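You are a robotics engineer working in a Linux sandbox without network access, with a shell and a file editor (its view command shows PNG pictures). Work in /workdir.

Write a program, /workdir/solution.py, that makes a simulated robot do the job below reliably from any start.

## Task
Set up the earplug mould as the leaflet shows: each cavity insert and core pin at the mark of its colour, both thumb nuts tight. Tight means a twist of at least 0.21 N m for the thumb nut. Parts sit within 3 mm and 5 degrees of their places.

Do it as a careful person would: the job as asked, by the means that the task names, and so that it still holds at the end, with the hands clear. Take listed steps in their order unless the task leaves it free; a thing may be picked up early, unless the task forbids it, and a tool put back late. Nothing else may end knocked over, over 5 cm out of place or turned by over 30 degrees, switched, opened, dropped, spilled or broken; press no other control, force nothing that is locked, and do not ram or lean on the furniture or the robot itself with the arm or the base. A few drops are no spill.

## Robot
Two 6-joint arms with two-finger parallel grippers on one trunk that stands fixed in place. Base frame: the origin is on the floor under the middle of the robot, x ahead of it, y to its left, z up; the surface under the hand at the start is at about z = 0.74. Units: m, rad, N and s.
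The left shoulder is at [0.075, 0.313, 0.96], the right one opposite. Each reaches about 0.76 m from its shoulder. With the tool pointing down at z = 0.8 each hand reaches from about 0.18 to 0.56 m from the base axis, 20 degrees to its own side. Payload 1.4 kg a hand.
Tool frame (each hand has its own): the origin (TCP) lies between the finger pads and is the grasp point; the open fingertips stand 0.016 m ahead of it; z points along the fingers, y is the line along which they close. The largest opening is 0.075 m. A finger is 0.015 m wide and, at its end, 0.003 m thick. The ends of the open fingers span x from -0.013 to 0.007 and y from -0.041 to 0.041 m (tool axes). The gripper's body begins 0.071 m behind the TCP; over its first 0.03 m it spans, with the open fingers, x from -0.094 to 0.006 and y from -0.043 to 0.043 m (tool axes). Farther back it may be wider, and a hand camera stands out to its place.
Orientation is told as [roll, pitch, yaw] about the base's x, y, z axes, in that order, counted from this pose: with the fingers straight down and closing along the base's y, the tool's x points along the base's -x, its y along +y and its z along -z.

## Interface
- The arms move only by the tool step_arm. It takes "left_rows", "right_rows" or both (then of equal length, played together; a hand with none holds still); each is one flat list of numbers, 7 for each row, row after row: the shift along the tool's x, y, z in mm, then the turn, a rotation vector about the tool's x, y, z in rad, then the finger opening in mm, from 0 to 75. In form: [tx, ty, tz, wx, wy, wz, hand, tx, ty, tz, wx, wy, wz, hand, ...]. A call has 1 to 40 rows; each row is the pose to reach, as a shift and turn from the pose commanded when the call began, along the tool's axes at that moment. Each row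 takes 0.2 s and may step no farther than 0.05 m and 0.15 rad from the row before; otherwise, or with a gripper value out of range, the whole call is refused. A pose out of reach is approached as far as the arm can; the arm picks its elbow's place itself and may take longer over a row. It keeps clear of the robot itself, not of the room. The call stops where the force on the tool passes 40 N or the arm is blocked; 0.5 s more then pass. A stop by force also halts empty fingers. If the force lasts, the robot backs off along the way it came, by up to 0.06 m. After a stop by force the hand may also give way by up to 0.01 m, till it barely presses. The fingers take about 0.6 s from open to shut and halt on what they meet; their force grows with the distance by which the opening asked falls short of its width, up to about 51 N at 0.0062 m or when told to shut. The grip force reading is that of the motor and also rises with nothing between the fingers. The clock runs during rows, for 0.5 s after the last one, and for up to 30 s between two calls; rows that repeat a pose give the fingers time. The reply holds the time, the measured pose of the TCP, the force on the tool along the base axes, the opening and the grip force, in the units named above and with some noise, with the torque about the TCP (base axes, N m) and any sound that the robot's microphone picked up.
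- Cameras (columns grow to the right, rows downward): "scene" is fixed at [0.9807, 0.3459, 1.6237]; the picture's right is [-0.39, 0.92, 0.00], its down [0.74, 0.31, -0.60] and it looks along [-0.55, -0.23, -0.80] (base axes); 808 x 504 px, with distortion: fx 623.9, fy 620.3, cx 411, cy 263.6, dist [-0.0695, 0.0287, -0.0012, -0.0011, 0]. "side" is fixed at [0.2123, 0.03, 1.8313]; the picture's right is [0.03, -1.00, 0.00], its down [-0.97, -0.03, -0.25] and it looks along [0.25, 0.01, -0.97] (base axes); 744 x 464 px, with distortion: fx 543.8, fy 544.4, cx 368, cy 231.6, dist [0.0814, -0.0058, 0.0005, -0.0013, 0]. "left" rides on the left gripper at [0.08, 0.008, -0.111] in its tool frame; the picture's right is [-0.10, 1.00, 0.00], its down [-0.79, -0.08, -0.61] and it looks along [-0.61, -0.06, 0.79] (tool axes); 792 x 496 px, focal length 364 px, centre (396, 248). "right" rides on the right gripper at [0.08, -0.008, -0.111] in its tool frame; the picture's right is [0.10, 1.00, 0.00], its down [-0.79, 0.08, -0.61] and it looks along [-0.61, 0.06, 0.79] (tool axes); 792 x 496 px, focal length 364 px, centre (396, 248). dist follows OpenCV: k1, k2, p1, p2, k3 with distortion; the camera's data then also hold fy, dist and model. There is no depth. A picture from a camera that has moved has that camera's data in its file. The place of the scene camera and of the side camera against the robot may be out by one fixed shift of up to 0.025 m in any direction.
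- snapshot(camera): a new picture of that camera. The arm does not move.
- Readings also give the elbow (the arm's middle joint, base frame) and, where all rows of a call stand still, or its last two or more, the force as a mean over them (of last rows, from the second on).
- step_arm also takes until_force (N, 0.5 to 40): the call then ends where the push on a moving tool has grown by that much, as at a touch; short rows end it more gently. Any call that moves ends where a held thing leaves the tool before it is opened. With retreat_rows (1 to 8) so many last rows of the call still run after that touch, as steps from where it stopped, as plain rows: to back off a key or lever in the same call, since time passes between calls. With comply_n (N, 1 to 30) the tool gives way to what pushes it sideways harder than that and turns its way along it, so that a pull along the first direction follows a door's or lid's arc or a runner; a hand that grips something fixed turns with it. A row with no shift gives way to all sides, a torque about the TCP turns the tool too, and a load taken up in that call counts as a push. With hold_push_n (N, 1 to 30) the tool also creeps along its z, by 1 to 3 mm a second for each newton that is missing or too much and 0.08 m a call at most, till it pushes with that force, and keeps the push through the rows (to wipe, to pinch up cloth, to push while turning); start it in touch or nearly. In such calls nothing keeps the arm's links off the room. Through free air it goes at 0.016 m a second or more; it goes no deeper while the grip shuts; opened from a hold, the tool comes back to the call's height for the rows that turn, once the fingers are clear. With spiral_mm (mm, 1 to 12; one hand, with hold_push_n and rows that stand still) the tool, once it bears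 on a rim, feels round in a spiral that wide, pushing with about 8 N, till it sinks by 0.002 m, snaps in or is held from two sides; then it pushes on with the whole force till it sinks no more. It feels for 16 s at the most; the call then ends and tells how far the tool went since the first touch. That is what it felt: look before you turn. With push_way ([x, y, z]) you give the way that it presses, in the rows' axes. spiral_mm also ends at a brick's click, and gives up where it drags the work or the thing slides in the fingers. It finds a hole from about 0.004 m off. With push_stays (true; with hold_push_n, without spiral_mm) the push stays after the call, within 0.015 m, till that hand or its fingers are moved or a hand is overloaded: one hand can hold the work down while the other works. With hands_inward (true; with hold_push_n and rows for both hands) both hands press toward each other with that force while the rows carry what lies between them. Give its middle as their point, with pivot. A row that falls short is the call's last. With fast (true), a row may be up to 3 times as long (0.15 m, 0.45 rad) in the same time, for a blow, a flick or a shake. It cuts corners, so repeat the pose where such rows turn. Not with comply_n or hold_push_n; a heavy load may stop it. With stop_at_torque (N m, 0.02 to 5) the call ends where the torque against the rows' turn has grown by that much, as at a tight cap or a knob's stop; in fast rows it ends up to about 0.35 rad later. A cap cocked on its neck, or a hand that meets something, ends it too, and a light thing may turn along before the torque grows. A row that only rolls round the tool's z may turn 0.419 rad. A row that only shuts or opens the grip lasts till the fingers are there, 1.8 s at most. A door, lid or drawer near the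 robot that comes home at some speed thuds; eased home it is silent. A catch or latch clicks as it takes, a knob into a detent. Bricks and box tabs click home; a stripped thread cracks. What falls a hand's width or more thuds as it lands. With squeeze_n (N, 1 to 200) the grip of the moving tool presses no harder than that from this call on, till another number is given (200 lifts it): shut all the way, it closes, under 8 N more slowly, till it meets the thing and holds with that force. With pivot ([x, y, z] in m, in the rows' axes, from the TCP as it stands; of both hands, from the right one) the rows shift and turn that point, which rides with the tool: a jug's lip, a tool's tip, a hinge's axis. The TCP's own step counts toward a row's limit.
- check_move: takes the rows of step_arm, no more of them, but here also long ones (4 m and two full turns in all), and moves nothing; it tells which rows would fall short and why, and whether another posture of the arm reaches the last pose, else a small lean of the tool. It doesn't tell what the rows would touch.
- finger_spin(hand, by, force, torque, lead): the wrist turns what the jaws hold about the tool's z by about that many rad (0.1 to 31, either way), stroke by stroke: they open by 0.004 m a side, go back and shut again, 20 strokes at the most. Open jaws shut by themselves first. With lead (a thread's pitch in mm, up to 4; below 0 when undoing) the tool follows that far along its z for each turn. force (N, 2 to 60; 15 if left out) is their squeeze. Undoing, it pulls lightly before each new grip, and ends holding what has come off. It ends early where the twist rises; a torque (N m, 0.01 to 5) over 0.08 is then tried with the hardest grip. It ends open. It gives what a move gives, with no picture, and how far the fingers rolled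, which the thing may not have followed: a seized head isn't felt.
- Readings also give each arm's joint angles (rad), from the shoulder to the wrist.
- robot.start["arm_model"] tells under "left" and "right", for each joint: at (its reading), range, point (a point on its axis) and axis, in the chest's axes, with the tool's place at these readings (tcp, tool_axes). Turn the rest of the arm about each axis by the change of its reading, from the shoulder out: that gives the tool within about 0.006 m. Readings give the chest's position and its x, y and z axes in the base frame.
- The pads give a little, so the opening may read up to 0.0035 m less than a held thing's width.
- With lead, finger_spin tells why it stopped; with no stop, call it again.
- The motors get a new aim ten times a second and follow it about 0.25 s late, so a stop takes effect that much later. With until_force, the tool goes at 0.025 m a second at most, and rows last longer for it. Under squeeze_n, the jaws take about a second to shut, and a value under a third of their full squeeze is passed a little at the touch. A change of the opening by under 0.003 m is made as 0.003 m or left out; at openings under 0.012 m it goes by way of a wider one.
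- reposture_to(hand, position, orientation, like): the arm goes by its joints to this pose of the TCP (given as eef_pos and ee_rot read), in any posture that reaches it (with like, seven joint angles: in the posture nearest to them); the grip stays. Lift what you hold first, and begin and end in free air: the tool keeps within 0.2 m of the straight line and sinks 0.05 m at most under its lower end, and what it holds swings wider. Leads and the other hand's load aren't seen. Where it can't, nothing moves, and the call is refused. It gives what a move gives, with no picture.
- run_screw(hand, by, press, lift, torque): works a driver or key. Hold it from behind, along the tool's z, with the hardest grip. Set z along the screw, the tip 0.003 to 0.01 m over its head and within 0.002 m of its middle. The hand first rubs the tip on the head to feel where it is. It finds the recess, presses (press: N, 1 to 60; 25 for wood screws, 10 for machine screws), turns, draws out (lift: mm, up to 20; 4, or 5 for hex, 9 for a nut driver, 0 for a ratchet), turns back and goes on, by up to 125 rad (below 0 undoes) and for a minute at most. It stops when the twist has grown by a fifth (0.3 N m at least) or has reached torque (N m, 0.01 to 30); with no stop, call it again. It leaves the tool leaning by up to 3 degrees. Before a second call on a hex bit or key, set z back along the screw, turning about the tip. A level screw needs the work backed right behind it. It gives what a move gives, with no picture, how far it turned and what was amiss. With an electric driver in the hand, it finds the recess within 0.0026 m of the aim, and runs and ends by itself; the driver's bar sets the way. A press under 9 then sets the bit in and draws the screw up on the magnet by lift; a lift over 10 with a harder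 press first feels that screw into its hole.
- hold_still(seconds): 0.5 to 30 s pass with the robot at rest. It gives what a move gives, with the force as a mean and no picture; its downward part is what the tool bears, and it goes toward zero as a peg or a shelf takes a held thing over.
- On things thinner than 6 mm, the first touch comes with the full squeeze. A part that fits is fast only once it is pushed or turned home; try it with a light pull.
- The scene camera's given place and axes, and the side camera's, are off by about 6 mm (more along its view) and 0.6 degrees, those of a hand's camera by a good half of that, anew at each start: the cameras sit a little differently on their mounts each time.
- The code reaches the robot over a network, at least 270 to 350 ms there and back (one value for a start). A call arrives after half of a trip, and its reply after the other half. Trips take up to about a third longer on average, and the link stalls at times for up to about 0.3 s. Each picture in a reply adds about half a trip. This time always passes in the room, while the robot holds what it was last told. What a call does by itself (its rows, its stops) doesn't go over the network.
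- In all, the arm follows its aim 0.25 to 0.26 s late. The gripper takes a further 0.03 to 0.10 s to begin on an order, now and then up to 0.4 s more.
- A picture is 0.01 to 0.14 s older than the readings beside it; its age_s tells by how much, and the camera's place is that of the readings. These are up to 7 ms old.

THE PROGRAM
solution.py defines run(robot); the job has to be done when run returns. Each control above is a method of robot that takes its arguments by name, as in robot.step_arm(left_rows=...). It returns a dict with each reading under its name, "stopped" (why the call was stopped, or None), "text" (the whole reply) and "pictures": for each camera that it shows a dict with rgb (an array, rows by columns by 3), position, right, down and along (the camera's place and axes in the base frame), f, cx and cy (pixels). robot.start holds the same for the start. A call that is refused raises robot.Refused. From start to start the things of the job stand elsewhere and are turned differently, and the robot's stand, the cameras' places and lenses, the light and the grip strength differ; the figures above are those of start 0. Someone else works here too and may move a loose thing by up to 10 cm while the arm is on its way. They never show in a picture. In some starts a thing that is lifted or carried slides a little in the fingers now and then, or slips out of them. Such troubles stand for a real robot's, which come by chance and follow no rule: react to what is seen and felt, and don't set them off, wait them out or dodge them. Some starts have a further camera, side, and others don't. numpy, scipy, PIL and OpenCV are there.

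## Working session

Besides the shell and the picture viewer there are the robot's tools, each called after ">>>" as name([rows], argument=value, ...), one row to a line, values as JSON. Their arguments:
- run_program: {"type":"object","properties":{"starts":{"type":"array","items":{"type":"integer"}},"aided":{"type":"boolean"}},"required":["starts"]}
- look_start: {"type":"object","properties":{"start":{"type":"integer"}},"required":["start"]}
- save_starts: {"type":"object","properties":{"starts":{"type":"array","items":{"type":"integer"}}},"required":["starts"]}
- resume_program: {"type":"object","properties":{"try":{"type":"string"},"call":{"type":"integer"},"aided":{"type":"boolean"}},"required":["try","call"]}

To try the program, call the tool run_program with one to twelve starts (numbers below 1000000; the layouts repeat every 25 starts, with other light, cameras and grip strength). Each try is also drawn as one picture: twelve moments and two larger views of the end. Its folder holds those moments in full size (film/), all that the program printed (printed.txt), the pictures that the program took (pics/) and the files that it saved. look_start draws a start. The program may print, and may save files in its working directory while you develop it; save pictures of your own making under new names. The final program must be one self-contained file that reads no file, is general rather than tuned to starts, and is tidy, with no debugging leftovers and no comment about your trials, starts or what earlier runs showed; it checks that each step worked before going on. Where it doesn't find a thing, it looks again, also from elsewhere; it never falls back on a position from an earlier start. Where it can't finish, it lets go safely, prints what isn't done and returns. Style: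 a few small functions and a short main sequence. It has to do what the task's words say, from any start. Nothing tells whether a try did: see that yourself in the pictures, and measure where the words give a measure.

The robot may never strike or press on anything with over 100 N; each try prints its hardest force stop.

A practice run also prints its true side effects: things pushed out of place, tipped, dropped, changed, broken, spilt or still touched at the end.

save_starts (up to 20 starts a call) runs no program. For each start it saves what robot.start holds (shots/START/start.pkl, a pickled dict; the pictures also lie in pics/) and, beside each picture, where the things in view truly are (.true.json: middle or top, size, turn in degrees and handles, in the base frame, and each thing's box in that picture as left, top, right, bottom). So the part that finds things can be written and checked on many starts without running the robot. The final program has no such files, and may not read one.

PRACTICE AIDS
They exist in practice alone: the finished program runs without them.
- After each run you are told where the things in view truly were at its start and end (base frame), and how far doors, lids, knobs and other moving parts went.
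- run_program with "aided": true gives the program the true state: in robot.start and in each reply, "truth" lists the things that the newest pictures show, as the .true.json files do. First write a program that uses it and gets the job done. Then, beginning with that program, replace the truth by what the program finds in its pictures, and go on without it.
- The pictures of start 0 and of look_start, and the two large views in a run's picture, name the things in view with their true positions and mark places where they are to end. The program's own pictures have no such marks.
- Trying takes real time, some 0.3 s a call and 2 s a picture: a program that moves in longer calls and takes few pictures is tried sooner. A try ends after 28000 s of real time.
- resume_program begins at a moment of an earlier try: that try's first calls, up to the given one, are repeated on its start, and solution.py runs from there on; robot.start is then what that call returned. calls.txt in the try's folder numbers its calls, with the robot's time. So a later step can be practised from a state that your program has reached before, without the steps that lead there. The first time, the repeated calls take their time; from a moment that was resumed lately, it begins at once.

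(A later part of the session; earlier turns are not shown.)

```bash
cd /workdir; cp dev/final_077.py solution.py; for s in 701 703; do echo == $s; grep -E "PLAN|tow|STOP|REPLY|AIMS" runs/078_start$s/log.txt | sed 's/left_eef_pos.*left_elbow[^|]*|//' | cut -c1-560 | grep -B7 -A2 STOP; done
```

```text
== 701
[17]   tow [-7.68 -0.79  0.  ] [-13.14 -10.31  -0.  ] -0.49191647101454183
[17]   tow [-10.58  -2.74   0.  ] [-22.27 -15.03  -0.  ] -0.6265701060278461
[17]   tow [-11.16  -3.31   0.  ] [-4.46 -4.42 -0.  ] -0.9107529672939263
[17]   tow [-12.1   -3.77   0.  ] [-7.28 -3.51 -0.  ] -1.1488761018685345
[18] PLAN right 26.89194403075833 5 [ 0.3  -0.05  0.77] [ 0.29 -0.09  0.77]
[19]   tow [-2.87 -7.04  0.  ] [-10.53  -9.5   -0.  ] -1.3786078834170379
[19]   tow [-4.71 -8.6   0.  ] [-14.12 -11.96  -0.  ] -1.3867483054857965
[19] STOP stopped in row 3 (right hand): the arm was blocked; the commanded pose is now the measured one 0.0202 [ 0.3  -0.08  0.79] []
[19] REPLY right time: 111.2 |  right_eef_pos: [0.3034, -0.0824, 0.7868] | right_ee_rot: [-0.004, -0.166, 0.979] | right_ft_force: [0.5, -0.9, 1.5] | right_wrist_torque: [0.26, 0.03, -0.19] | right_finger_gap: 0.0202 | right_grasp_force: 57.7 | right_joint angles: [0.742, 0.468, 0.0, 2.054, 0.457, 1.534, -0.234] | right_elbow: [0.162, -0.2059, 1.196] | right joints allow a turn about the tool's z of: [2.443, -1.92] | chest position: [-0.0, -0.0001, 0.9602] | chest axes: [[1.0, 0.0, 0.0], [0.0, 1.0, 0.0], [0.0, 0.0, 1.0]] | stops so far: 1 | stopped in ro
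[19] AIMS [ 0.75  0.49  2.09  0.79  1.62 -0.27] q [ 0.74  0.47  2.06  0.46  1.54 -0.23] low [-2.58 -1.54  0.03 -1.54  0.03 -2.06] high [3.02 2.06 3.05 1.54 3.11 2.06] aim at [ 0.24 -0.16  0.79]
== 703
[16] PLAN right 179.7462592026347 5 [ 0.42 -0.1   0.77] [ 0.29 -0.07  0.77]
[17]   tow [-5.92  1.01  0.  ] [-1.42 -5.78 -0.  ] -0.5735546736355124
[17]   tow [-7.2  -0.39  0.  ] [ -9.82 -10.73  -0.  ] -0.5197552478923839
[17]   tow [-9.24 -2.06  0.  ] [-15.73 -12.83  -0.  ] -0.5995542739890558
[17]   tow [-11.59  -3.47   0.  ] [-18.07 -10.89  -0.  ] -0.9850345620833201
[17]   tow [-13.2   -4.34   0.  ] [-12.41  -6.68  -0.  ] -1.3582383199025605
[17] STOP stopped in row 2 (right hand): the arm was blocked; the commanded pose is now the measured one 0.0205 [ 0.29 -0.06  0.79] []
[17] REPLY right time: 90.0 |  right_eef_pos: [0.288, -0.0621, 0.7869] | right_ee_rot: [0.007, -0.105, 0.349] | right_ft_force: [-0.5, 0.4, -1.0] | right_wrist_torque: [0.15, -0.1, 0.01] | right_finger_gap: 0.0205 | right_grasp_force: 53.5 | right_joint angles: [0.771, 0.515, 0.0, 1.979, 0.55, 1.607, 0.419] | right_elbow: [0.1681, -0.195, 1.1901] | right joints allow a turn about the tool's z of: [1.571, -2.618] | chest position: [0.0001, 0.0001, 0.96] | chest axes: [[1.0, 0.0, 0.0], [0.0, 1.0, 0.0], [0.0, 0.0, 1.0]] | stops so far: 1 | stopped in row 2 
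[17] AIMS [0.79 0.55 2.02 0.9  1.48 0.43] q [0.77 0.52 1.98 0.55 1.61 0.42] low [-2.58 -1.54  0.03 -1.54  0.03 -2.06] high [3.02 2.06 3.05 1.54 3.11 2.06] aim at [ 0.2  -0.11  0.8 ]
```

```bash
cd /workdir; cmp solution.py dev/final_077.py && echo same; grep -nE "open\(|pickle|log\(|truth|U6|sleep|imwrite|TODO|start [0-9]" solution.py; grep -n "#" solution.py | grep -v -- "-----" | cut -c1-170; awk 'length>120' solution.py | wc -l; python3 -m pyflakes solution.py 2>&1 | head -3; tail -48 solution.py
```

```text
same
178:# A finger in tool axes, with y counted outward from its pad: its outline and its bulk.
250:# The ways in which a round part may rest, in groups: the stances, how many of them to try, and a credit.
555:STIFFNESS = np.array([80, 80, 80, 10, 10, 10.0])  # N m per rad
557:LAG = np.array([[-12, -29, -21, -14, -16, -14], [12, 21, 15, 14, 16, 14]]) * 1e-3  # friction, down and up
564:# How the arm differs from its model: joint offsets, joint sag, the tool's shift and turn, and the height.
733:            self.lag = np.clip(self.lag, LAG - 0.012, LAG + 0.012)  # an obstacle must not pass for friction
985:FRONT, ASIDE = 0.3, -0.06  # where on the bench both arms get at all of the mould
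986:TRAIL = 0.18  # the bolster pivots so far behind the stud that is pulled
1099:# Points on a finger and on the underside of the hand, in tool axes.
1226:    if arm.opening > part.width + (0.5 if part.loose(T) is part else -0.9) * MM:  # a rim or a holder is caught too
1568:TWIST = 0.42  # N m at the wrist, which reads up to 0.1 N m more than the nut gets
0
python3.13: No module named pyflakes

def fit_nut(arms, mould, seat):
    height = seat_part(arms, mould, seat)
    make_way(arms, arms[0])
    screw_down(arms[0], mould, seat, height)
    mould.add(NUT, seat.place)


# ---------------------------------------------------------------- the job

def steps(arms, mould):
    """The steps of the leaflet, in its order; the first arm that a step is given takes the lead in it."""
    left, right = arms, arms[::-1]
    yield "finding the bolster with the right hand", partial(calibrate, right, mould)
    yield "finding the bolster with the left hand", partial(calibrate, left, mould)
    yield "bolster", partial(bring_near, left, mould)
    for c, part in INSERTS.items():
        yield part.name, partial(fit_part, left, mould, Seat(part, (ROW[c], -0.002, -0.012), 0.012, lean=10))
    yield "lid", partial(fit_lid, right, mould, Seat(LID, LID_SEAT, 0.024))
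    for number, stud in zip(("first", "second"), STUDS):
        yield number + " thumb nut", partial(fit_nut, right, mould, Seat(NUT, stud * X, 0.014, rest=0.007))
    for c, part in PINS.items():
        yield part.name, partial(fit_part, left, mould, Seat(part, (ROW[c], -0.006, -0.022), 0.021, lean=25))
    yield "nozzle", partial(fit_part, right, mould, Seat(NOZZLE, (0, 0.017, -0.0088), 0.0088, lean=25))


def persist(step, arms):
    """Do a step, and after a mishap try it again."""
    for _ in range(8):
        try:
            step()
            return True
        except (Mishap, arms[0].robot.Refused) as mishap:
            print("trouble:", mishap)
            for arm in arms:
                arm.recover()
    return False


def run(robot):
    arms, mould = [Arm(robot, side) for side in ("left", "right")], Mould()
    work = list(steps(arms, mould))
    while work and persist(work[0][1], arms):
        work.pop(0)
    for arm in arms:
        persist(lambda: arm.held and put_down(arm, mould), arms)
        persist(arm.park, arms)
    print("not done: " + ", ".join(name for name, _ in work) if work else "the mould is set up")
```

>>> run_program(starts=[738,739,740,741,742,743,744,745,746,747,748,749])

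```text
start 738: the program ran to its end; ended at 1928 s after 954 calls; force stops 0; side effects: none; picture: runs/079_start738/film.png
truly, at the start (base frame, m): mould bolster middle [0.53, -0.05, 0.773], turned 165.0 degrees; cavity insert middle [0.455, 0.142, 0.758], turned -96.0 degrees; core pin middle [0.573, 0.114, 0.764], turned -96.0 degrees; cavity insert middle [0.464, 0.238, 0.758], turned -96.0 degrees; core pin middle [0.528, 0.119, 0.764], turned -96.0 degrees; cavity insert middle [0.45, 0.094, 0.758], turned -96.0 degrees; core pin middle [0.58, 0.194, 0.764], turned -96.0 degrees; cavity insert middle [0.459, 0.19, 0.758], turned -96.0 degrees; core pin middle [0.536, 0.198, 0.764], turned -96.0 degrees; mould lid plate middle [0.563, -0.311, 0.761], turned -86.0 degrees; filling nozzle middle [0.463, -0.317, 0.76], turned -86.0 degrees; thumb nut middle [0.459, -0.257, 0.752], turned -86.0 degrees; thumb nut middle [0.484, -0.436, 0.75], turned 123.0 degrees; plate tray middle [0.513, -0.314, 0.748], turned -86.0 degrees; insert tray middle [0.512, 0.161, 0.754], turned -96.0 degrees
truly, at the end (base frame, m): mould bolster middle [0.309, -0.08, 0.773], turned 91.0 degrees; cavity insert middle [0.312, -0.128, 0.768], turned -136.0 degrees; core pin middle [0.312, -0.128, 0.788], turned -159.0 degrees; cavity insert middle [0.312, -0.095, 0.768], turned -146.0 degrees; core pin middle [0.311, -0.096, 0.788], turned -154.0 degrees; cavity insert middle [0.311, -0.064, 0.768], turned -136.0 degrees; core pin middle [0.31, -0.064, 0.788], turned -120.0 degrees; cavity insert middle [0.31, -0.032, 0.768], turned -164.0 degrees; core pin middle [0.311, -0.032, 0.788], turned -178.0 degrees; mould lid plate middle [0.305, -0.08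, 0.787], turned 91.0 degrees; filling nozzle middle [0.288, -0.08, 0.798], turned 43.0 degrees; thumb nut middle [0.307, -0.168, 0.8], turned -87.0 degrees; thumb nut middle [0.303, 0.008, 0.8], turned 159.0 degrees; plate tray middle [0.513, -0.314, 0.748], turned -86.0 degrees; insert tray middle [0.512, 0.161, 0.754], turned -96.0 degrees
thumb nut tight: the wrist reads 0.49 N m
thumb nut tight: the wrist reads 0.51 N m
the mould is set up

start 739: the program ran to its end; ended at 1957 s after 987 calls; force stops 0; side effects: none; picture: runs/079_start739/film.png
truly, at the start (base frame, m): mould bolster middle [0.556, 0.039, 0.773], turned 168.0 degrees; cavity insert middle [0.449, 0.289, 0.758], turned -90.0 degrees; core pin middle [0.569, 0.272, 0.764], turned -90.0 degrees; cavity insert middle [0.45, 0.385, 0.758], turned -90.0 degrees; core pin middle [0.524, 0.272, 0.764], turned -90.0 degrees; cavity insert middle [0.449, 0.241, 0.758], turned -90.0 degrees; core pin middle [0.57, 0.352, 0.764], turned -90.0 degrees; cavity insert middle [0.449, 0.337, 0.758], turned -90.0 degrees; core pin middle [0.525, 0.352, 0.764], turned -90.0 degrees; mould lid plate middle [0.567, -0.15, 0.761], turned -89.0 degrees; filling nozzle middle [0.467, -0.153, 0.76], turned -89.0 degrees; thumb nut middle [0.465, -0.093, 0.752], turned -89.0 degrees; thumb nut middle [0.383, -0.296, 0.748], turned -172.0 degrees; plate tray middle [0.517, -0.152, 0.748], turned -89.0 degrees; insert tray middle [0.504, 0.312, 0.754], turned -90.0 degrees
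truly, at the end (base frame, m): mould bolster middle [0.285, -0.054, 0.773], turned 93.0 degrees; cavity insert middle [0.29, -0.102, 0.768], turned -68.0 degrees; core pin middle [0.29, -0.102, 0.788], turned -157.0 degrees; cavity insert middle [0.288, -0.07, 0.768], turned -172.0 degrees; core pin middle [0.288, -0.07, 0.788], turned 114.0 degrees; cavity insert middle [0.286, -0.038, 0.768], turned -179.0 degrees; core pin middle [0.287, -0.038, 0.788], turned 134.0 degrees; cavity insert middle [0.285, -0.006, 0.768], turned 158.0 degrees; core pin middle [0.285, -0.007, 0.788], turned 176.0 degrees; mould lid plate middle [0.282, -0.054, 0.787], turned 93.0 degrees; filling nozzle middle [0.265, -0.055, 0.798], turned 23.0 degrees; thumb nut middle [0.277, 0.034, 0.8], turned -93.0 degrees; thumb nut middle [0.286, -0.142, 0.8], turned -162.0 degrees; insert tray middle [0.504, 0.312, 0.754], turned -90.0 degrees; plate tray middle [0.517, -0.151, 0.748], turned -89.0 degrees
trouble: the left arm fell short
thumb nut tight: the wrist reads 0.46 N m
thumb nut tight: the wrist reads 0.51 N m
the mould is set up

start 740: the program ran to its end; ended at 1904 s after 946 calls; force stops 0; side effects: none; picture: runs/079_start740/film.png
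truly, at the start (base frame, m): mould bolster middle [0.545, 0.064, 0.773], turned 32.0 degrees; cavity insert middle [0.445, 0.251, 0.758], turned -89.0 degrees; core pin middle [0.566, 0.238, 0.764], turned -89.0 degrees; cavity insert middle [0.443, 0.347, 0.758], turned -89.0 degrees; core pin middle [0.521, 0.237, 0.764], turned -89.0 degrees; cavity insert middle [0.446, 0.203, 0.758], turned -89.0 degrees; core pin middle [0.564, 0.318, 0.764], turned -89.0 degrees; cavity insert middle [0.444, 0.299, 0.758], turned -89.0 degrees; core pin middle [0.519, 0.317, 0.764], turned -89.0 degrees; mould lid plate middle [0.57, -0.215, 0.761], turned -90.0 degrees; filling nozzle middle [0.47, -0.215, 0.76], turned -90.0 degrees; thumb nut middle [0.47, -0.155, 0.752], turned -90.0 degrees; thumb nut middle [0.475, -0.294, 0.752], turned 29.0 degrees; plate tray middle [0.52, -0.215, 0.748], turned -90.0 degrees; insert tray middle [0.5, 0.276, 0.754], turned -89.0 degrees
truly, at the end (base frame, m): mould bolster middle [0.304, -0.055, 0.773], turned 94.0 degrees; cavity insert middle [0.31, -0.103, 0.768], turned -140.0 degrees; core pin middle [0.31, -0.104, 0.788], turned -140.0 degrees; cavity insert middle [0.308, -0.071, 0.768], turned 167.0 degrees; core pin middle [0.308, -0.072, 0.788], turned -118.0 degrees; cavity insert middle [0.305, -0.039, 0.768], turned -160.0 degrees; core pin middle [0.305, -0.039, 0.788], turned 134.0 degrees; cavity insert middle [0.303, -0.007, 0.768], turned 159.0 degrees; core pin middle [0.303, -0.008, 0.788], turned 167.0 degrees; mould lid plate middle [0.301, -0.056, 0.787], turned 94.0 degrees; filling nozzle middle [0.284, -0.057, 0.798], turned 27.0 degrees; thumb nut middle [0.294, 0.033, 0.8], turned -88.0 degrees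; thumb nut middle [0.307, -0.143, 0.8], turned 25.0 degrees; insert tray middle [0.5, 0.276, 0.754], turned -89.0 degrees; plate tray middle [0.52, -0.215, 0.748], turned -90.0 degrees
thumb nut tight: the wrist reads 0.53 N m
thumb nut tight: the wrist reads 0.52 N m
the mould is set up

start 741: the program ran to its end; ended at 1985 s after 991 calls; force stops 0; side effects: none; picture: runs/079_start741/film.png
truly, at the start (base frame, m): mould bolster middle [0.547, 0.083, 0.773], turned -60.0 degrees; cavity insert middle [0.449, 0.312, 0.758], turned -93.0 degrees; core pin middle [0.567, 0.289, 0.764], turned -93.0 degrees; cavity insert middle [0.454, 0.407, 0.758], turned -93.0 degrees; core pin middle [0.523, 0.291, 0.764], turned -93.0 degrees; cavity insert middle [0.446, 0.264, 0.758], turned -93.0 degrees; core pin middle [0.572, 0.369, 0.764], turned -93.0 degrees; cavity insert middle [0.451, 0.359, 0.758], turned -93.0 degrees; core pin middle [0.527, 0.371, 0.764], turned -93.0 degrees; mould lid plate middle [0.57, -0.165, 0.761], turned -90.0 degrees; filling nozzle middle [0.47, -0.165, 0.76], turned -90.0 degrees; thumb nut middle [0.47, -0.105, 0.752], turned -90.0 degrees; thumb nut middle [0.451, -0.322, 0.748], turned -14.0 degrees; plate tray middle [0.52, -0.165, 0.748], turned -90.0 degrees; insert tray middle [0.505, 0.332, 0.754], turned -93.0 degrees
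truly, at the end (base frame, m): mould bolster middle [0.295, -0.043, 0.773], turned -84.0 degrees; cavity insert middle [0.288, 0.005, 0.768], turned -179.0 degrees; core pin middle [0.287, 0.005, 0.788], turned 134.0 degrees; cavity insert middle [0.291, -0.027, 0.768], turned -174.0 degrees; core pin middle [0.292, -0.027, 0.788], turned 172.0 degrees; cavity insert middle [0.295, -0.059, 0.768], turned 174.0 degrees; core pin middle [0.295, -0.059, 0.788], turned 112.0 degrees; cavity insert middle [0.299, -0.09, 0.768], turned -162.0 degrees; core pin middle [0.299, -0.091, 0.788], turned 149.0 degrees; mould lid plate middle [0.299, -0.042, 0.787], turned -83.0 degrees; filling nozzle middle [0.316, -0.041, 0.798], turned -92.0 degrees; thumb nut middle [0.309, -0.13, 0.8], turned -101.0 degrees; thumb nut middle [0.289, 0.045, 0.8], turned 2.0 degrees; insert tray middle [0.505, 0.333, 0.754], turned -93.0 degrees; plate tray middle [0.52, -0.165, 0.748], turned -90.0 degrees
trouble: the left arm stopped in row 7 (left hand): the held thing left the tool; the commanded pose is now the measured one
thumb nut tight: the wrist reads 0.43 N m
thumb nut tight: the wrist reads 0.45 N m
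the mould is set up

start 742: the program ran to its end; ended at 1852 s after 929 calls; force stops 0; side effects: none; picture: runs/079_start742/film.png
truly, at the start (base frame, m): mould bolster middle [0.525, 0.044, 0.773], turned 144.0 degrees; cavity insert middle [0.465, 0.261, 0.758], turned -90.0 degrees; core pin middle [0.585, 0.245, 0.764], turned -90.0 degrees; cavity insert middle [0.465, 0.357, 0.758], turned -90.0 degrees; core pin middle [0.54, 0.245, 0.764], turned -90.0 degrees; cavity insert middle [0.465, 0.213, 0.758], turned -90.0 degrees; core pin middle [0.585, 0.325, 0.764], turned -90.0 degrees; cavity insert middle [0.465, 0.309, 0.758], turned -90.0 degrees; core pin middle [0.54, 0.325, 0.764], turned -90.0 degrees; mould lid plate middle [0.52, -0.185, 0.761], turned -86.0 degrees; filling nozzle middle [0.42, -0.191, 0.76], turned -86.0 degrees; thumb nut middle [0.416, -0.131, 0.752], turned -86.0 degrees; thumb nut middle [0.424, -0.311, 0.75], turned 70.0 degrees; plate tray middle [0.47, -0.188, 0.748], turned -87.0 degrees; insert tray middle [0.52, 0.285, 0.754], turned -90.0 degrees
truly, at the end (base frame, m): mould bolster middle [0.305, -0.053, 0.773], turned 93.0 degrees; cavity insert middle [0.31, -0.1, 0.768], turned -54.0 degrees; core pin middle [0.311, -0.1, 0.788], turned 128.0 degrees; cavity insert middle [0.308, -0.069, 0.768], turned -166.0 degrees; core pin middle [0.308, -0.069, 0.788], turned 121.0 degrees; cavity insert middle [0.306, -0.037, 0.768], turned -173.0 degrees; core pin middle [0.307, -0.036, 0.788], turned 112.0 degrees; cavity insert middle [0.304, -0.005, 0.768], turned 166.0 degrees; core pin middle [0.304, -0.005, 0.788], turned -45.0 degrees; mould lid plate middle [0.302,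 -0.053, 0.787], turned 93.0 degrees; filling nozzle middle [0.285, -0.054, 0.798], turned 26.0 degrees; thumb nut middle [0.306, -0.141, 0.8], turned -112.0 degrees; thumb nut middle [0.296, 0.035, 0.8], turned 96.0 degrees; insert tray middle [0.52, 0.285, 0.754], turned -90.0 degrees; plate tray middle [0.47, -0.188, 0.748], turned -87.0 degrees
thumb nut tight: the wrist reads 0.49 N m
thumb nut tight: the wrist reads 0.49 N m
the mould is set up

start 743: the program ran to its end; ended at 1982 s after 944 calls; force stops 0; side effects: none; picture: runs/079_start743/film.png
truly, at the start (base frame, m): mould bolster middle [0.506, 0.028, 0.773], turned -179.0 degrees; cavity insert middle [0.457, 0.251, 0.758], turned -94.0 degrees; core pin middle [0.576, 0.227, 0.764], turned -94.0 degrees; cavity insert middle [0.464, 0.347, 0.758], turned -94.0 degrees; core pin middle [0.531, 0.23, 0.764], turned -94.0 degrees; cavity insert middle [0.454, 0.203, 0.758], turned -94.0 degrees; core pin middle [0.581, 0.307, 0.764], turned -94.0 degrees; cavity insert middle [0.461, 0.299, 0.758], turned -94.0 degrees; core pin middle [0.537, 0.31, 0.764], turned -94.0 degrees; mould lid plate middle [0.532, -0.19, 0.761], turned -90.0 degrees; filling nozzle middle [0.432, -0.19, 0.76], turned -90.0 degrees; thumb nut middle [0.432, -0.13, 0.752], turned -90.0 degrees; thumb nut middle [0.485, -0.369, 0.748], turned -22.0 degrees; insert tray middle [0.514, 0.271, 0.754], turned -94.0 degrees; plate tray middle [0.482, -0.19, 0.748], turned -90.0 degrees
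truly, at the end (base frame, m): mould bolster middle [0.292, -0.054, 0.773], turned -89.0 degrees; cavity insert middle [0.289, -0.006, 0.768], turned -179.0 degrees; core pin middle [0.289, -0.006, 0.788], turned 174.0 degrees; cavity insert middle [0.289, -0.038, 0.768], turned 171.0 degrees; core pin middle [0.29, -0.038, 0.788], turned -162.0 degrees; cavity insert middle [0.29, -0.07, 0.768], turned -139.0 degrees; core pin middle [0.29, -0.07, 0.788], turned 155.0 degrees; cavity insert middle [0.29, -0.102, 0.768], turned -155.0 degrees; core pin middle [0.291, -0.103, 0.788], turned -157.0 degrees; mould lid plate middle [0.296, -0.054, 0.787], turned -89.0 degrees; filling nozzle middle [0.313, -0.054, 0.798], turned -47.0 degrees; thumb nut middle [0.294, 0.034, 0.8], turned -104.0 degrees; thumb nut middle [0.297, -0.142, 0.8], turned -19.0 degrees; insert tray middle [0.514, 0.271, 0.754], turned -94.0 degrees; plate tray middle [0.482, -0.19, 0.748], turned -90.0 degrees
thumb nut tight: the wrist reads 0.51 N m
thumb nut tight: the wrist reads 0.49 N m
the mould is set up

start 744: the program ran to its end; ended at 2001 s after 978 calls; force stops 0; side effects: none; picture: runs/079_start744/film.png
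truly, at the start (base frame, m): mould bolster middle [0.549, 0.036, 0.773], turned 3.0 degrees; cavity insert middle [0.459, 0.326, 0.758], turned -96.0 degrees; core pin middle [0.577, 0.298, 0.764], turned -96.0 degrees; cavity insert middle [0.469, 0.421, 0.758], turned -96.0 degrees; core pin middle [0.532, 0.302, 0.764], turned -96.0 degrees; cavity insert middle [0.454, 0.278, 0.758], turned -96.0 degrees; core pin middle [0.585, 0.377, 0.764], turned -96.0 degrees; cavity insert middle [0.464, 0.374, 0.758], turned -96.0 degrees; core pin middle [0.54, 0.382, 0.764], turned -96.0 degrees; mould lid plate middle [0.57, -0.165, 0.761], turned -90.0 degrees; filling nozzle middle [0.47, -0.165, 0.76], turned -90.0 degrees; thumb nut middle [0.47, -0.105, 0.752], turned -90.0 degrees; thumb nut middle [0.485, -0.326, 0.748], turned -43.0 degrees; plate tray middle [0.52, -0.165, 0.748], turned -90.0 degrees; insert tray middle [0.516, 0.344, 0.754], turned -96.0 degrees
truly, at the end (base frame, m): mould bolster middle [0.292, -0.061, 0.773], turned 92.0 degrees; cavity insert middle [0.297, -0.109, 0.768], turned -109.0 degrees; core pin middle [0.297, -0.109, 0.788], turned -166.0 degrees; cavity insert middle [0.295, -0.077, 0.768], turned -170.0 degrees; core pin middle [0.296, -0.077, 0.788], turned -176.0 degrees; cavity insert middle [0.294, -0.045, 0.768], turned 171.0 degrees; core pin middle [0.294, -0.045, 0.788], turned 179.0 degrees; cavity insert middle [0.293, -0.013, 0.768], turned 170.0 degrees; core pin middle [0.292, -0.013, 0.788], turned 101.0 degrees; mould lid plate middle [0.289, -0.061, 0.787], turned 92.0 degrees; filling nozzle middle [0.272, -0.062, 0.798], turned 21.0 degrees; thumb nut middle [0.292, -0.149, 0.8], turned -107.0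 degrees; thumb nut middle [0.285, 0.027, 0.8], turned 119.0 degrees; insert tray middle [0.517, 0.344, 0.754], turned -96.0 degrees; plate tray middle [0.52, -0.165, 0.748], turned -90.0 degrees
trouble: the left arm fell short
thumb nut tight: the wrist reads 0.51 N m
trouble: the fingers missed the thumb nut
thumb nut tight: the wrist reads 0.45 N m
the mould is set up

start 745: the program ran to its end; ended at 1758 s after 901 calls; force stops 0; side effects: none; picture: runs/079_start745/film.png
truly, at the start (base frame, m): mould bolster middle [0.473, -0.006, 0.773], turned -175.0 degrees; cavity insert middle [0.464, 0.201, 0.758], turned -88.0 degrees; core pin middle [0.584, 0.189, 0.764], turned -88.0 degrees; cavity insert middle [0.461, 0.297, 0.758], turned -88.0 degrees; core pin middle [0.539, 0.187, 0.764], turned -88.0 degrees; cavity insert middle [0.465, 0.153, 0.758], turned -88.0 degrees; core pin middle [0.582, 0.269, 0.764], turned -88.0 degrees; cavity insert middle [0.462, 0.249, 0.758], turned -88.0 degrees; core pin middle [0.537, 0.267, 0.764], turned -88.0 degrees; mould lid plate middle [0.541, -0.244, 0.761], turned -91.0 degrees; filling nozzle middle [0.441, -0.242, 0.76], turned -91.0 degrees; thumb nut middle [0.442, -0.182, 0.752], turned -91.0 degrees; thumb nut middle [0.43, -0.324, 0.752], turned 9.0 degrees; plate tray middle [0.491, -0.243, 0.748], turned -91.0 degrees; insert tray middle [0.518, 0.227, 0.754], turned -88.0 degrees
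truly, at the end (base frame, m): mould bolster middle [0.306, -0.002, 0.773], turned -96.0 degrees; cavity insert middle [0.309, 0.046, 0.768], turned -112.0 degrees; core pin middle [0.31, 0.046, 0.788], turned -114.0 degrees; cavity insert middle [0.306, 0.014, 0.768], turned -139.0 degrees; core pin middle [0.306, 0.014, 0.788], turned -116.0 degrees; cavity insert middle [0.302, -0.018, 0.768], turned -133.0 degrees; core pin middle [0.303, -0.018, 0.788], turned 151.0 degrees; cavity insert middle [0.299, -0.05, 0.768], turned -138.0 degrees; core pin middle [0.3, -0.05, 0.788], turned -151.0 degrees; mould lid plate middle [0.31, -0.002, 0.787], turned -96.0 degrees; filling nozzle middle [0.327, -0.005, 0.798], turned 49.0 degrees; thumb nut middle [0.319, 0.085, 0.8], turned -117.0 degrees; thumb nut middle [0.3, -0.09, 0.8], turned 22.0 degrees; plate tray middle [0.491, -0.243, 0.748], turned -91.0 degrees; insert tray middle [0.518, 0.227, 0.754], turned -88.0 degrees
trouble: the right arm stopped in row 3 (right hand): the arm was blocked; the commanded pose is now the measured one
thumb nut tight: the wrist reads 0.52 N m
thumb nut tight: the wrist reads 0.48 N m
the mould is set up

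start 746: the program ran to its end; ended at 1880 s after 939 calls; force stops 0; side effects: none; picture: runs/079_start746/film.png
truly, at the start (base frame, m): mould bolster middle [0.498, 0.105, 0.773], turned 37.0 degrees; cavity insert middle [0.449, 0.308, 0.758], turned -90.0 degrees; core pin middle [0.569, 0.292, 0.764], turned -90.0 degrees; cavity insert middle [0.449, 0.404, 0.758], turned -90.0 degrees; core pin middle [0.524, 0.292, 0.764], turned -90.0 degrees; cavity insert middle [0.449, 0.26, 0.758], turned -90.0 degrees; core pin middle [0.569, 0.372, 0.764], turned -90.0 degrees; cavity insert middle [0.449, 0.356, 0.758], turned -90.0 degrees; core pin middle [0.524, 0.372, 0.764], turned -90.0 degrees; mould lid plate middle [0.561, -0.159, 0.761], turned -85.0 degrees; filling nozzle middle [0.461, -0.167, 0.76], turned -85.0 degrees; thumb nut middle [0.456, -0.107, 0.752], turned -85.0 degrees; thumb nut middle [0.452, -0.239, 0.752], turned -50.0 degrees; plate tray middle [0.511, -0.163, 0.748], turned -85.0 degrees; insert tray middle [0.504, 0.332, 0.754], turned -90.0 degrees
truly, at the end (base frame, m): mould bolster middle [0.285, -0.059, 0.773], turned 97.0 degrees; cavity insert middle [0.293, -0.106, 0.768], turned -110.0 degrees; core pin middle [0.293, -0.107, 0.788], turned -149.0 degrees; cavity insert middle [0.289, -0.075, 0.768], turned 157.0 degrees; core pin middle [0.289, -0.075, 0.788], turned 144.0 degrees; cavity insert middle [0.285, -0.043, 0.768], turned -150.0 degrees; core pin middle [0.285, -0.044, 0.788], turned -175.0 degrees; cavity insert middle [0.282, -0.011, 0.768], turned 177.0 degrees; core pin middle [0.281, -0.012, 0.788], turned 176.0 degrees; mould lid plate middle [0.281, -0.06, 0.787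], turned 97.0 degrees; filling nozzle middle [0.264, -0.062, 0.798], turned 24.0 degrees; thumb nut middle [0.27, 0.028, 0.8], turned -87.0 degrees; thumb nut middle [0.292, -0.147, 0.8], turned -51.0 degrees; insert tray middle [0.504, 0.332, 0.754], turned -90.0 degrees; plate tray middle [0.511, -0.163, 0.748], turned -85.0 degrees
thumb nut tight: the wrist reads 0.52 N m
thumb nut tight: the wrist reads 0.54 N m
the mould is set up

start 747: the program ran to its end; ended at 1915 s after 973 calls; force stops 0; side effects: none; picture: runs/079_start747/film.png
truly, at the start (base frame, m): mould bolster middle [0.534, 0.092, 0.773], turned 98.0 degrees; cavity insert middle [0.465, 0.311, 0.758], turned -90.0 degrees; core pin middle [0.585, 0.295, 0.764], turned -90.0 degrees; cavity insert middle [0.465, 0.407, 0.758], turned -90.0 degrees; core pin middle [0.54, 0.295, 0.764], turned -90.0 degrees; cavity insert middle [0.465, 0.263, 0.758], turned -90.0 degrees; core pin middle [0.585, 0.375, 0.764], turned -90.0 degrees; cavity insert middle [0.465, 0.359, 0.758], turned -90.0 degrees; core pin middle [0.54, 0.375, 0.764], turned -90.0 degrees; mould lid plate middle [0.551, -0.155, 0.761], turned -85.0 degrees; filling nozzle middle [0.451, -0.163, 0.76], turned -85.0 degrees; thumb nut middle [0.446, -0.104, 0.752], turned -85.0 degrees; thumb nut middle [0.475, -0.237, 0.752], turned -43.0 degrees; plate tray middle [0.501, -0.159, 0.748], turned -85.0 degrees; insert tray middle [0.52, 0.335, 0.754], turned -90.0 degrees
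truly, at the end (base frame, m): mould bolster middle [0.295, -0.062, 0.773], turned 100.0 degrees; cavity insert middle [0.305, -0.109, 0.768], turned -111.0 degrees; core pin middle [0.305, -0.109, 0.788], turned 161.0 degrees; cavity insert middle [0.3, -0.078, 0.768], turned -164.0 degrees; core pin middle [0.3, -0.078, 0.788], turned -158.0 degrees; cavity insert middle [0.294, -0.046, 0.768], turned -160.0 degrees; core pin middle [0.295, -0.046, 0.788], turned 125.0 degrees; cavity insert middle [0.289, -0.015, 0.768], turned 173.0 degrees; core pin middle [0.289, -0.015, 0.788], turned 174.0 degrees; mould lid plate middle [0.291, -0.063, 0.787], turned 100.0 degrees; filling nozzle middle [0.274, -0.065, 0.798], turned 8.0 degrees; thumb nut middle [0.305, -0.149, 0.8], turned -98.0 degrees; thumb nut middle [0.276, 0.024, 0.8], turned -30.0 degrees; insert tray middle [0.52, 0.335, 0.754], turned -90.0 degrees; plate tray middle [0.501, -0.159, 0.748], turned -85.0 degrees
trouble: the left arm stopped in row 2 (left hand): the arm was blocked; the commanded pose is now the measured one
trouble: the right arm stopped in row 6 (right hand): the held thing left the tool; the commanded pose is now the measured one
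thumb nut tight: the wrist reads 0.46 N m
thumb nut tight: the wrist reads 0.55 N m
the mould is set up

start 748: the program ran to its end; ended at 1911 s after 951 calls; force stops 0; side effects: none; picture: runs/079_start748/film.png
truly, at the start (base frame, m): mould bolster middle [0.54, 0.124, 0.773], turned 7.0 degrees; cavity insert middle [0.502, 0.281, 0.758], turned -88.0 degrees; core pin middle [0.623, 0.269, 0.764], turned -88.0 degrees; cavity insert middle [0.499, 0.377, 0.758], turned -88.0 degrees; core pin middle [0.578, 0.267, 0.764], turned -88.0 degrees; cavity insert middle [0.504, 0.233, 0.758], turned -88.0 degrees; core pin middle [0.62, 0.349, 0.764], turned -88.0 degrees; cavity insert middle [0.501, 0.329, 0.758], turned -88.0 degrees; core pin middle [0.575, 0.347, 0.764], turned -88.0 degrees; mould lid plate middle [0.617, -0.159, 0.761], turned -87.0 degrees; filling nozzle middle [0.517, -0.165, 0.76], turned -87.0 degrees; thumb nut middle [0.514, -0.105, 0.752], turned -87.0 degrees; thumb nut middle [0.528, -0.251, 0.752], turned -15.0 degrees; insert tray middle [0.557, 0.307, 0.754], turned -88.0 degrees; plate tray middle [0.567, -0.162, 0.748], turned -87.0 degrees
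truly, at the end (base frame, m): mould bolster middle [0.311, -0.054, 0.773], turned 95.0 degrees; cavity insert middle [0.317, -0.102, 0.768], turned -113.0 degrees; core pin middle [0.623, 0.269, 0.764], turned -88.0 degrees; cavity insert middle [0.315, -0.069, 0.768], turned -175.0 degrees; core pin middle [0.578, 0.267, 0.764], turned -88.0 degrees; cavity insert middle [0.312, -0.038, 0.768], turned -163.0 degrees; core pin middle [0.62, 0.349, 0.764], turned -88.0 degrees; cavity insert middle [0.309, -0.006, 0.768], turned -174.0 degrees; core pin middle [0.575, 0.347, 0.764], turned -88.0 degrees; mould lid plate middle [0.303, -0.334, 0.745], turned 91.0 degrees; filling nozzle middle [0.517, -0.165, 0.76], turned -87.0 degrees; thumb nut middle [0.514, -0.105, 0.752], turned -87.0 degrees; thumb nut middle [0.528, -0.251, 0.752], turned -15.0 degrees; insert tray middle [0.557, 0.307, 0.754], turned -88.0 degrees; plate tray middle [0.567, -0.162, 0.748], turned -87.0 degrees
trouble: the lid does not go down over the studs
trouble: the lid does not go down over the studs
trouble: the lid does not go down over the studs
trouble: the lid does not go down over the studs
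trouble: the lid does not go down over the studs
trouble: the lid does not go down over the studs
trouble: the lid does not go down over the studs
trouble: the lid does not go down over the studs
not done: lid, first thumb nut, second thumb nut, green pin, blue pin, red pin, purple pin, nozzle

start 749: the program ran to its end; ended at 1966 s after 981 calls; force stops 0; side effects: none; picture: runs/079_start749/film.png
truly, at the start (base frame, m): mould bolster middle [0.491, 0.079, 0.773], turned -150.0 degrees; cavity insert middle [0.461, 0.297, 0.758], turned -91.0 degrees; core pin middle [0.581, 0.279, 0.764], turned -91.0 degrees; cavity insert middle [0.463, 0.393, 0.758], turned -91.0 degrees; core pin middle [0.536, 0.279, 0.764], turned -91.0 degrees; cavity insert middle [0.46, 0.249, 0.758], turned -91.0 degrees; core pin middle [0.582, 0.359, 0.764], turned -91.0 degrees; cavity insert middle [0.462, 0.345, 0.758], turned -91.0 degrees; core pin middle [0.537, 0.359, 0.764], turned -91.0 degrees; mould lid plate middle [0.564, -0.14, 0.761], turned -81.0 degrees; filling nozzle middle [0.465, -0.155, 0.76], turned -81.0 degrees; thumb nut middle [0.456, -0.096, 0.752], turned -81.0 degrees; thumb nut middle [0.487, -0.311, 0.748], turned -103.0 degrees; plate tray middle [0.514, -0.147, 0.748], turned -81.0 degrees; insert tray middle [0.516, 0.32, 0.754], turned -91.0 degrees
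truly, at the end (base frame, m): mould bolster middle [0.295, -0.056, 0.773], turned -89.0 degrees; cavity insert middle [0.291, -0.008, 0.768], turned -145.0 degrees; core pin middle [0.292, -0.008, 0.788], turned 136.0 degrees; cavity insert middle [0.293, -0.04, 0.768], turned 138.0 degrees; core pin middle [0.293, -0.04, 0.788], turned 164.0 degrees; cavity insert middle [0.293, -0.072, 0.768], turned -140.0 degrees; core pin middle [0.293, -0.072, 0.788], turned 129.0 degrees; cavity insert middle [0.294, -0.104, 0.768], turned -172.0 degrees; core pin middle [0.294, -0.104, 0.788], turned -151.0 degrees; mould lid plate middle [0.299, -0.056, 0.787], turned -89.0 degrees; filling nozzle middle [0.316, -0.055, 0.798], turned -47.0 degrees; thumb nut middle [0.3, -0.144, 0.8], turned -91.0 degrees; thumb nut middle [0.297, 0.032, 0.8], turned -101.0 degrees; insert tray middle [0.516, 0.32, 0.754], turned -91.0 degrees; plate tray middle [0.514, -0.147, 0.748], turned -81.0 degrees
thumb nut tight: the wrist reads 0.49 N m
thumb nut tight: the wrist reads 0.49 N m
the mould is set up
```

```bash
cd /workdir; ls; cmp solution.py dev/final_077.py && echo same; ls runs/079_start748 | head -30; wc -l src/*; cat runs/079_start748/printed.txt | tail -20
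```

```text
dev
exp
pics
runs
shots
solution.py
src
start0
view
same
calls.txt
film
film.png
pics
printed.txt
solution.py
   86 src/a_geometry.py
  165 src/b_shapes.py
  299 src/c_vision.py
  318 src/d_arm.py
  119 src/e_mould.py
  115 src/f_tow.py
  397 src/g_parts.py
   86 src/h_lid.py
   95 src/i_nuts.py
   43 src/z_main.py
 1723 total
trouble: the lid does not go down over the studs
trouble: the lid does not go down over the studs
trouble: the lid does not go down over the studs
trouble: the lid does not go down over the studs
trouble: the lid does not go down over the studs
trouble: the lid does not go down over the studs
trouble: the lid does not go down over the studs
trouble: the lid does not go down over the studs
not done: lid, first thumb nut, second thumb nut, green pin, blue pin, red pin, purple pin, nozzle
```

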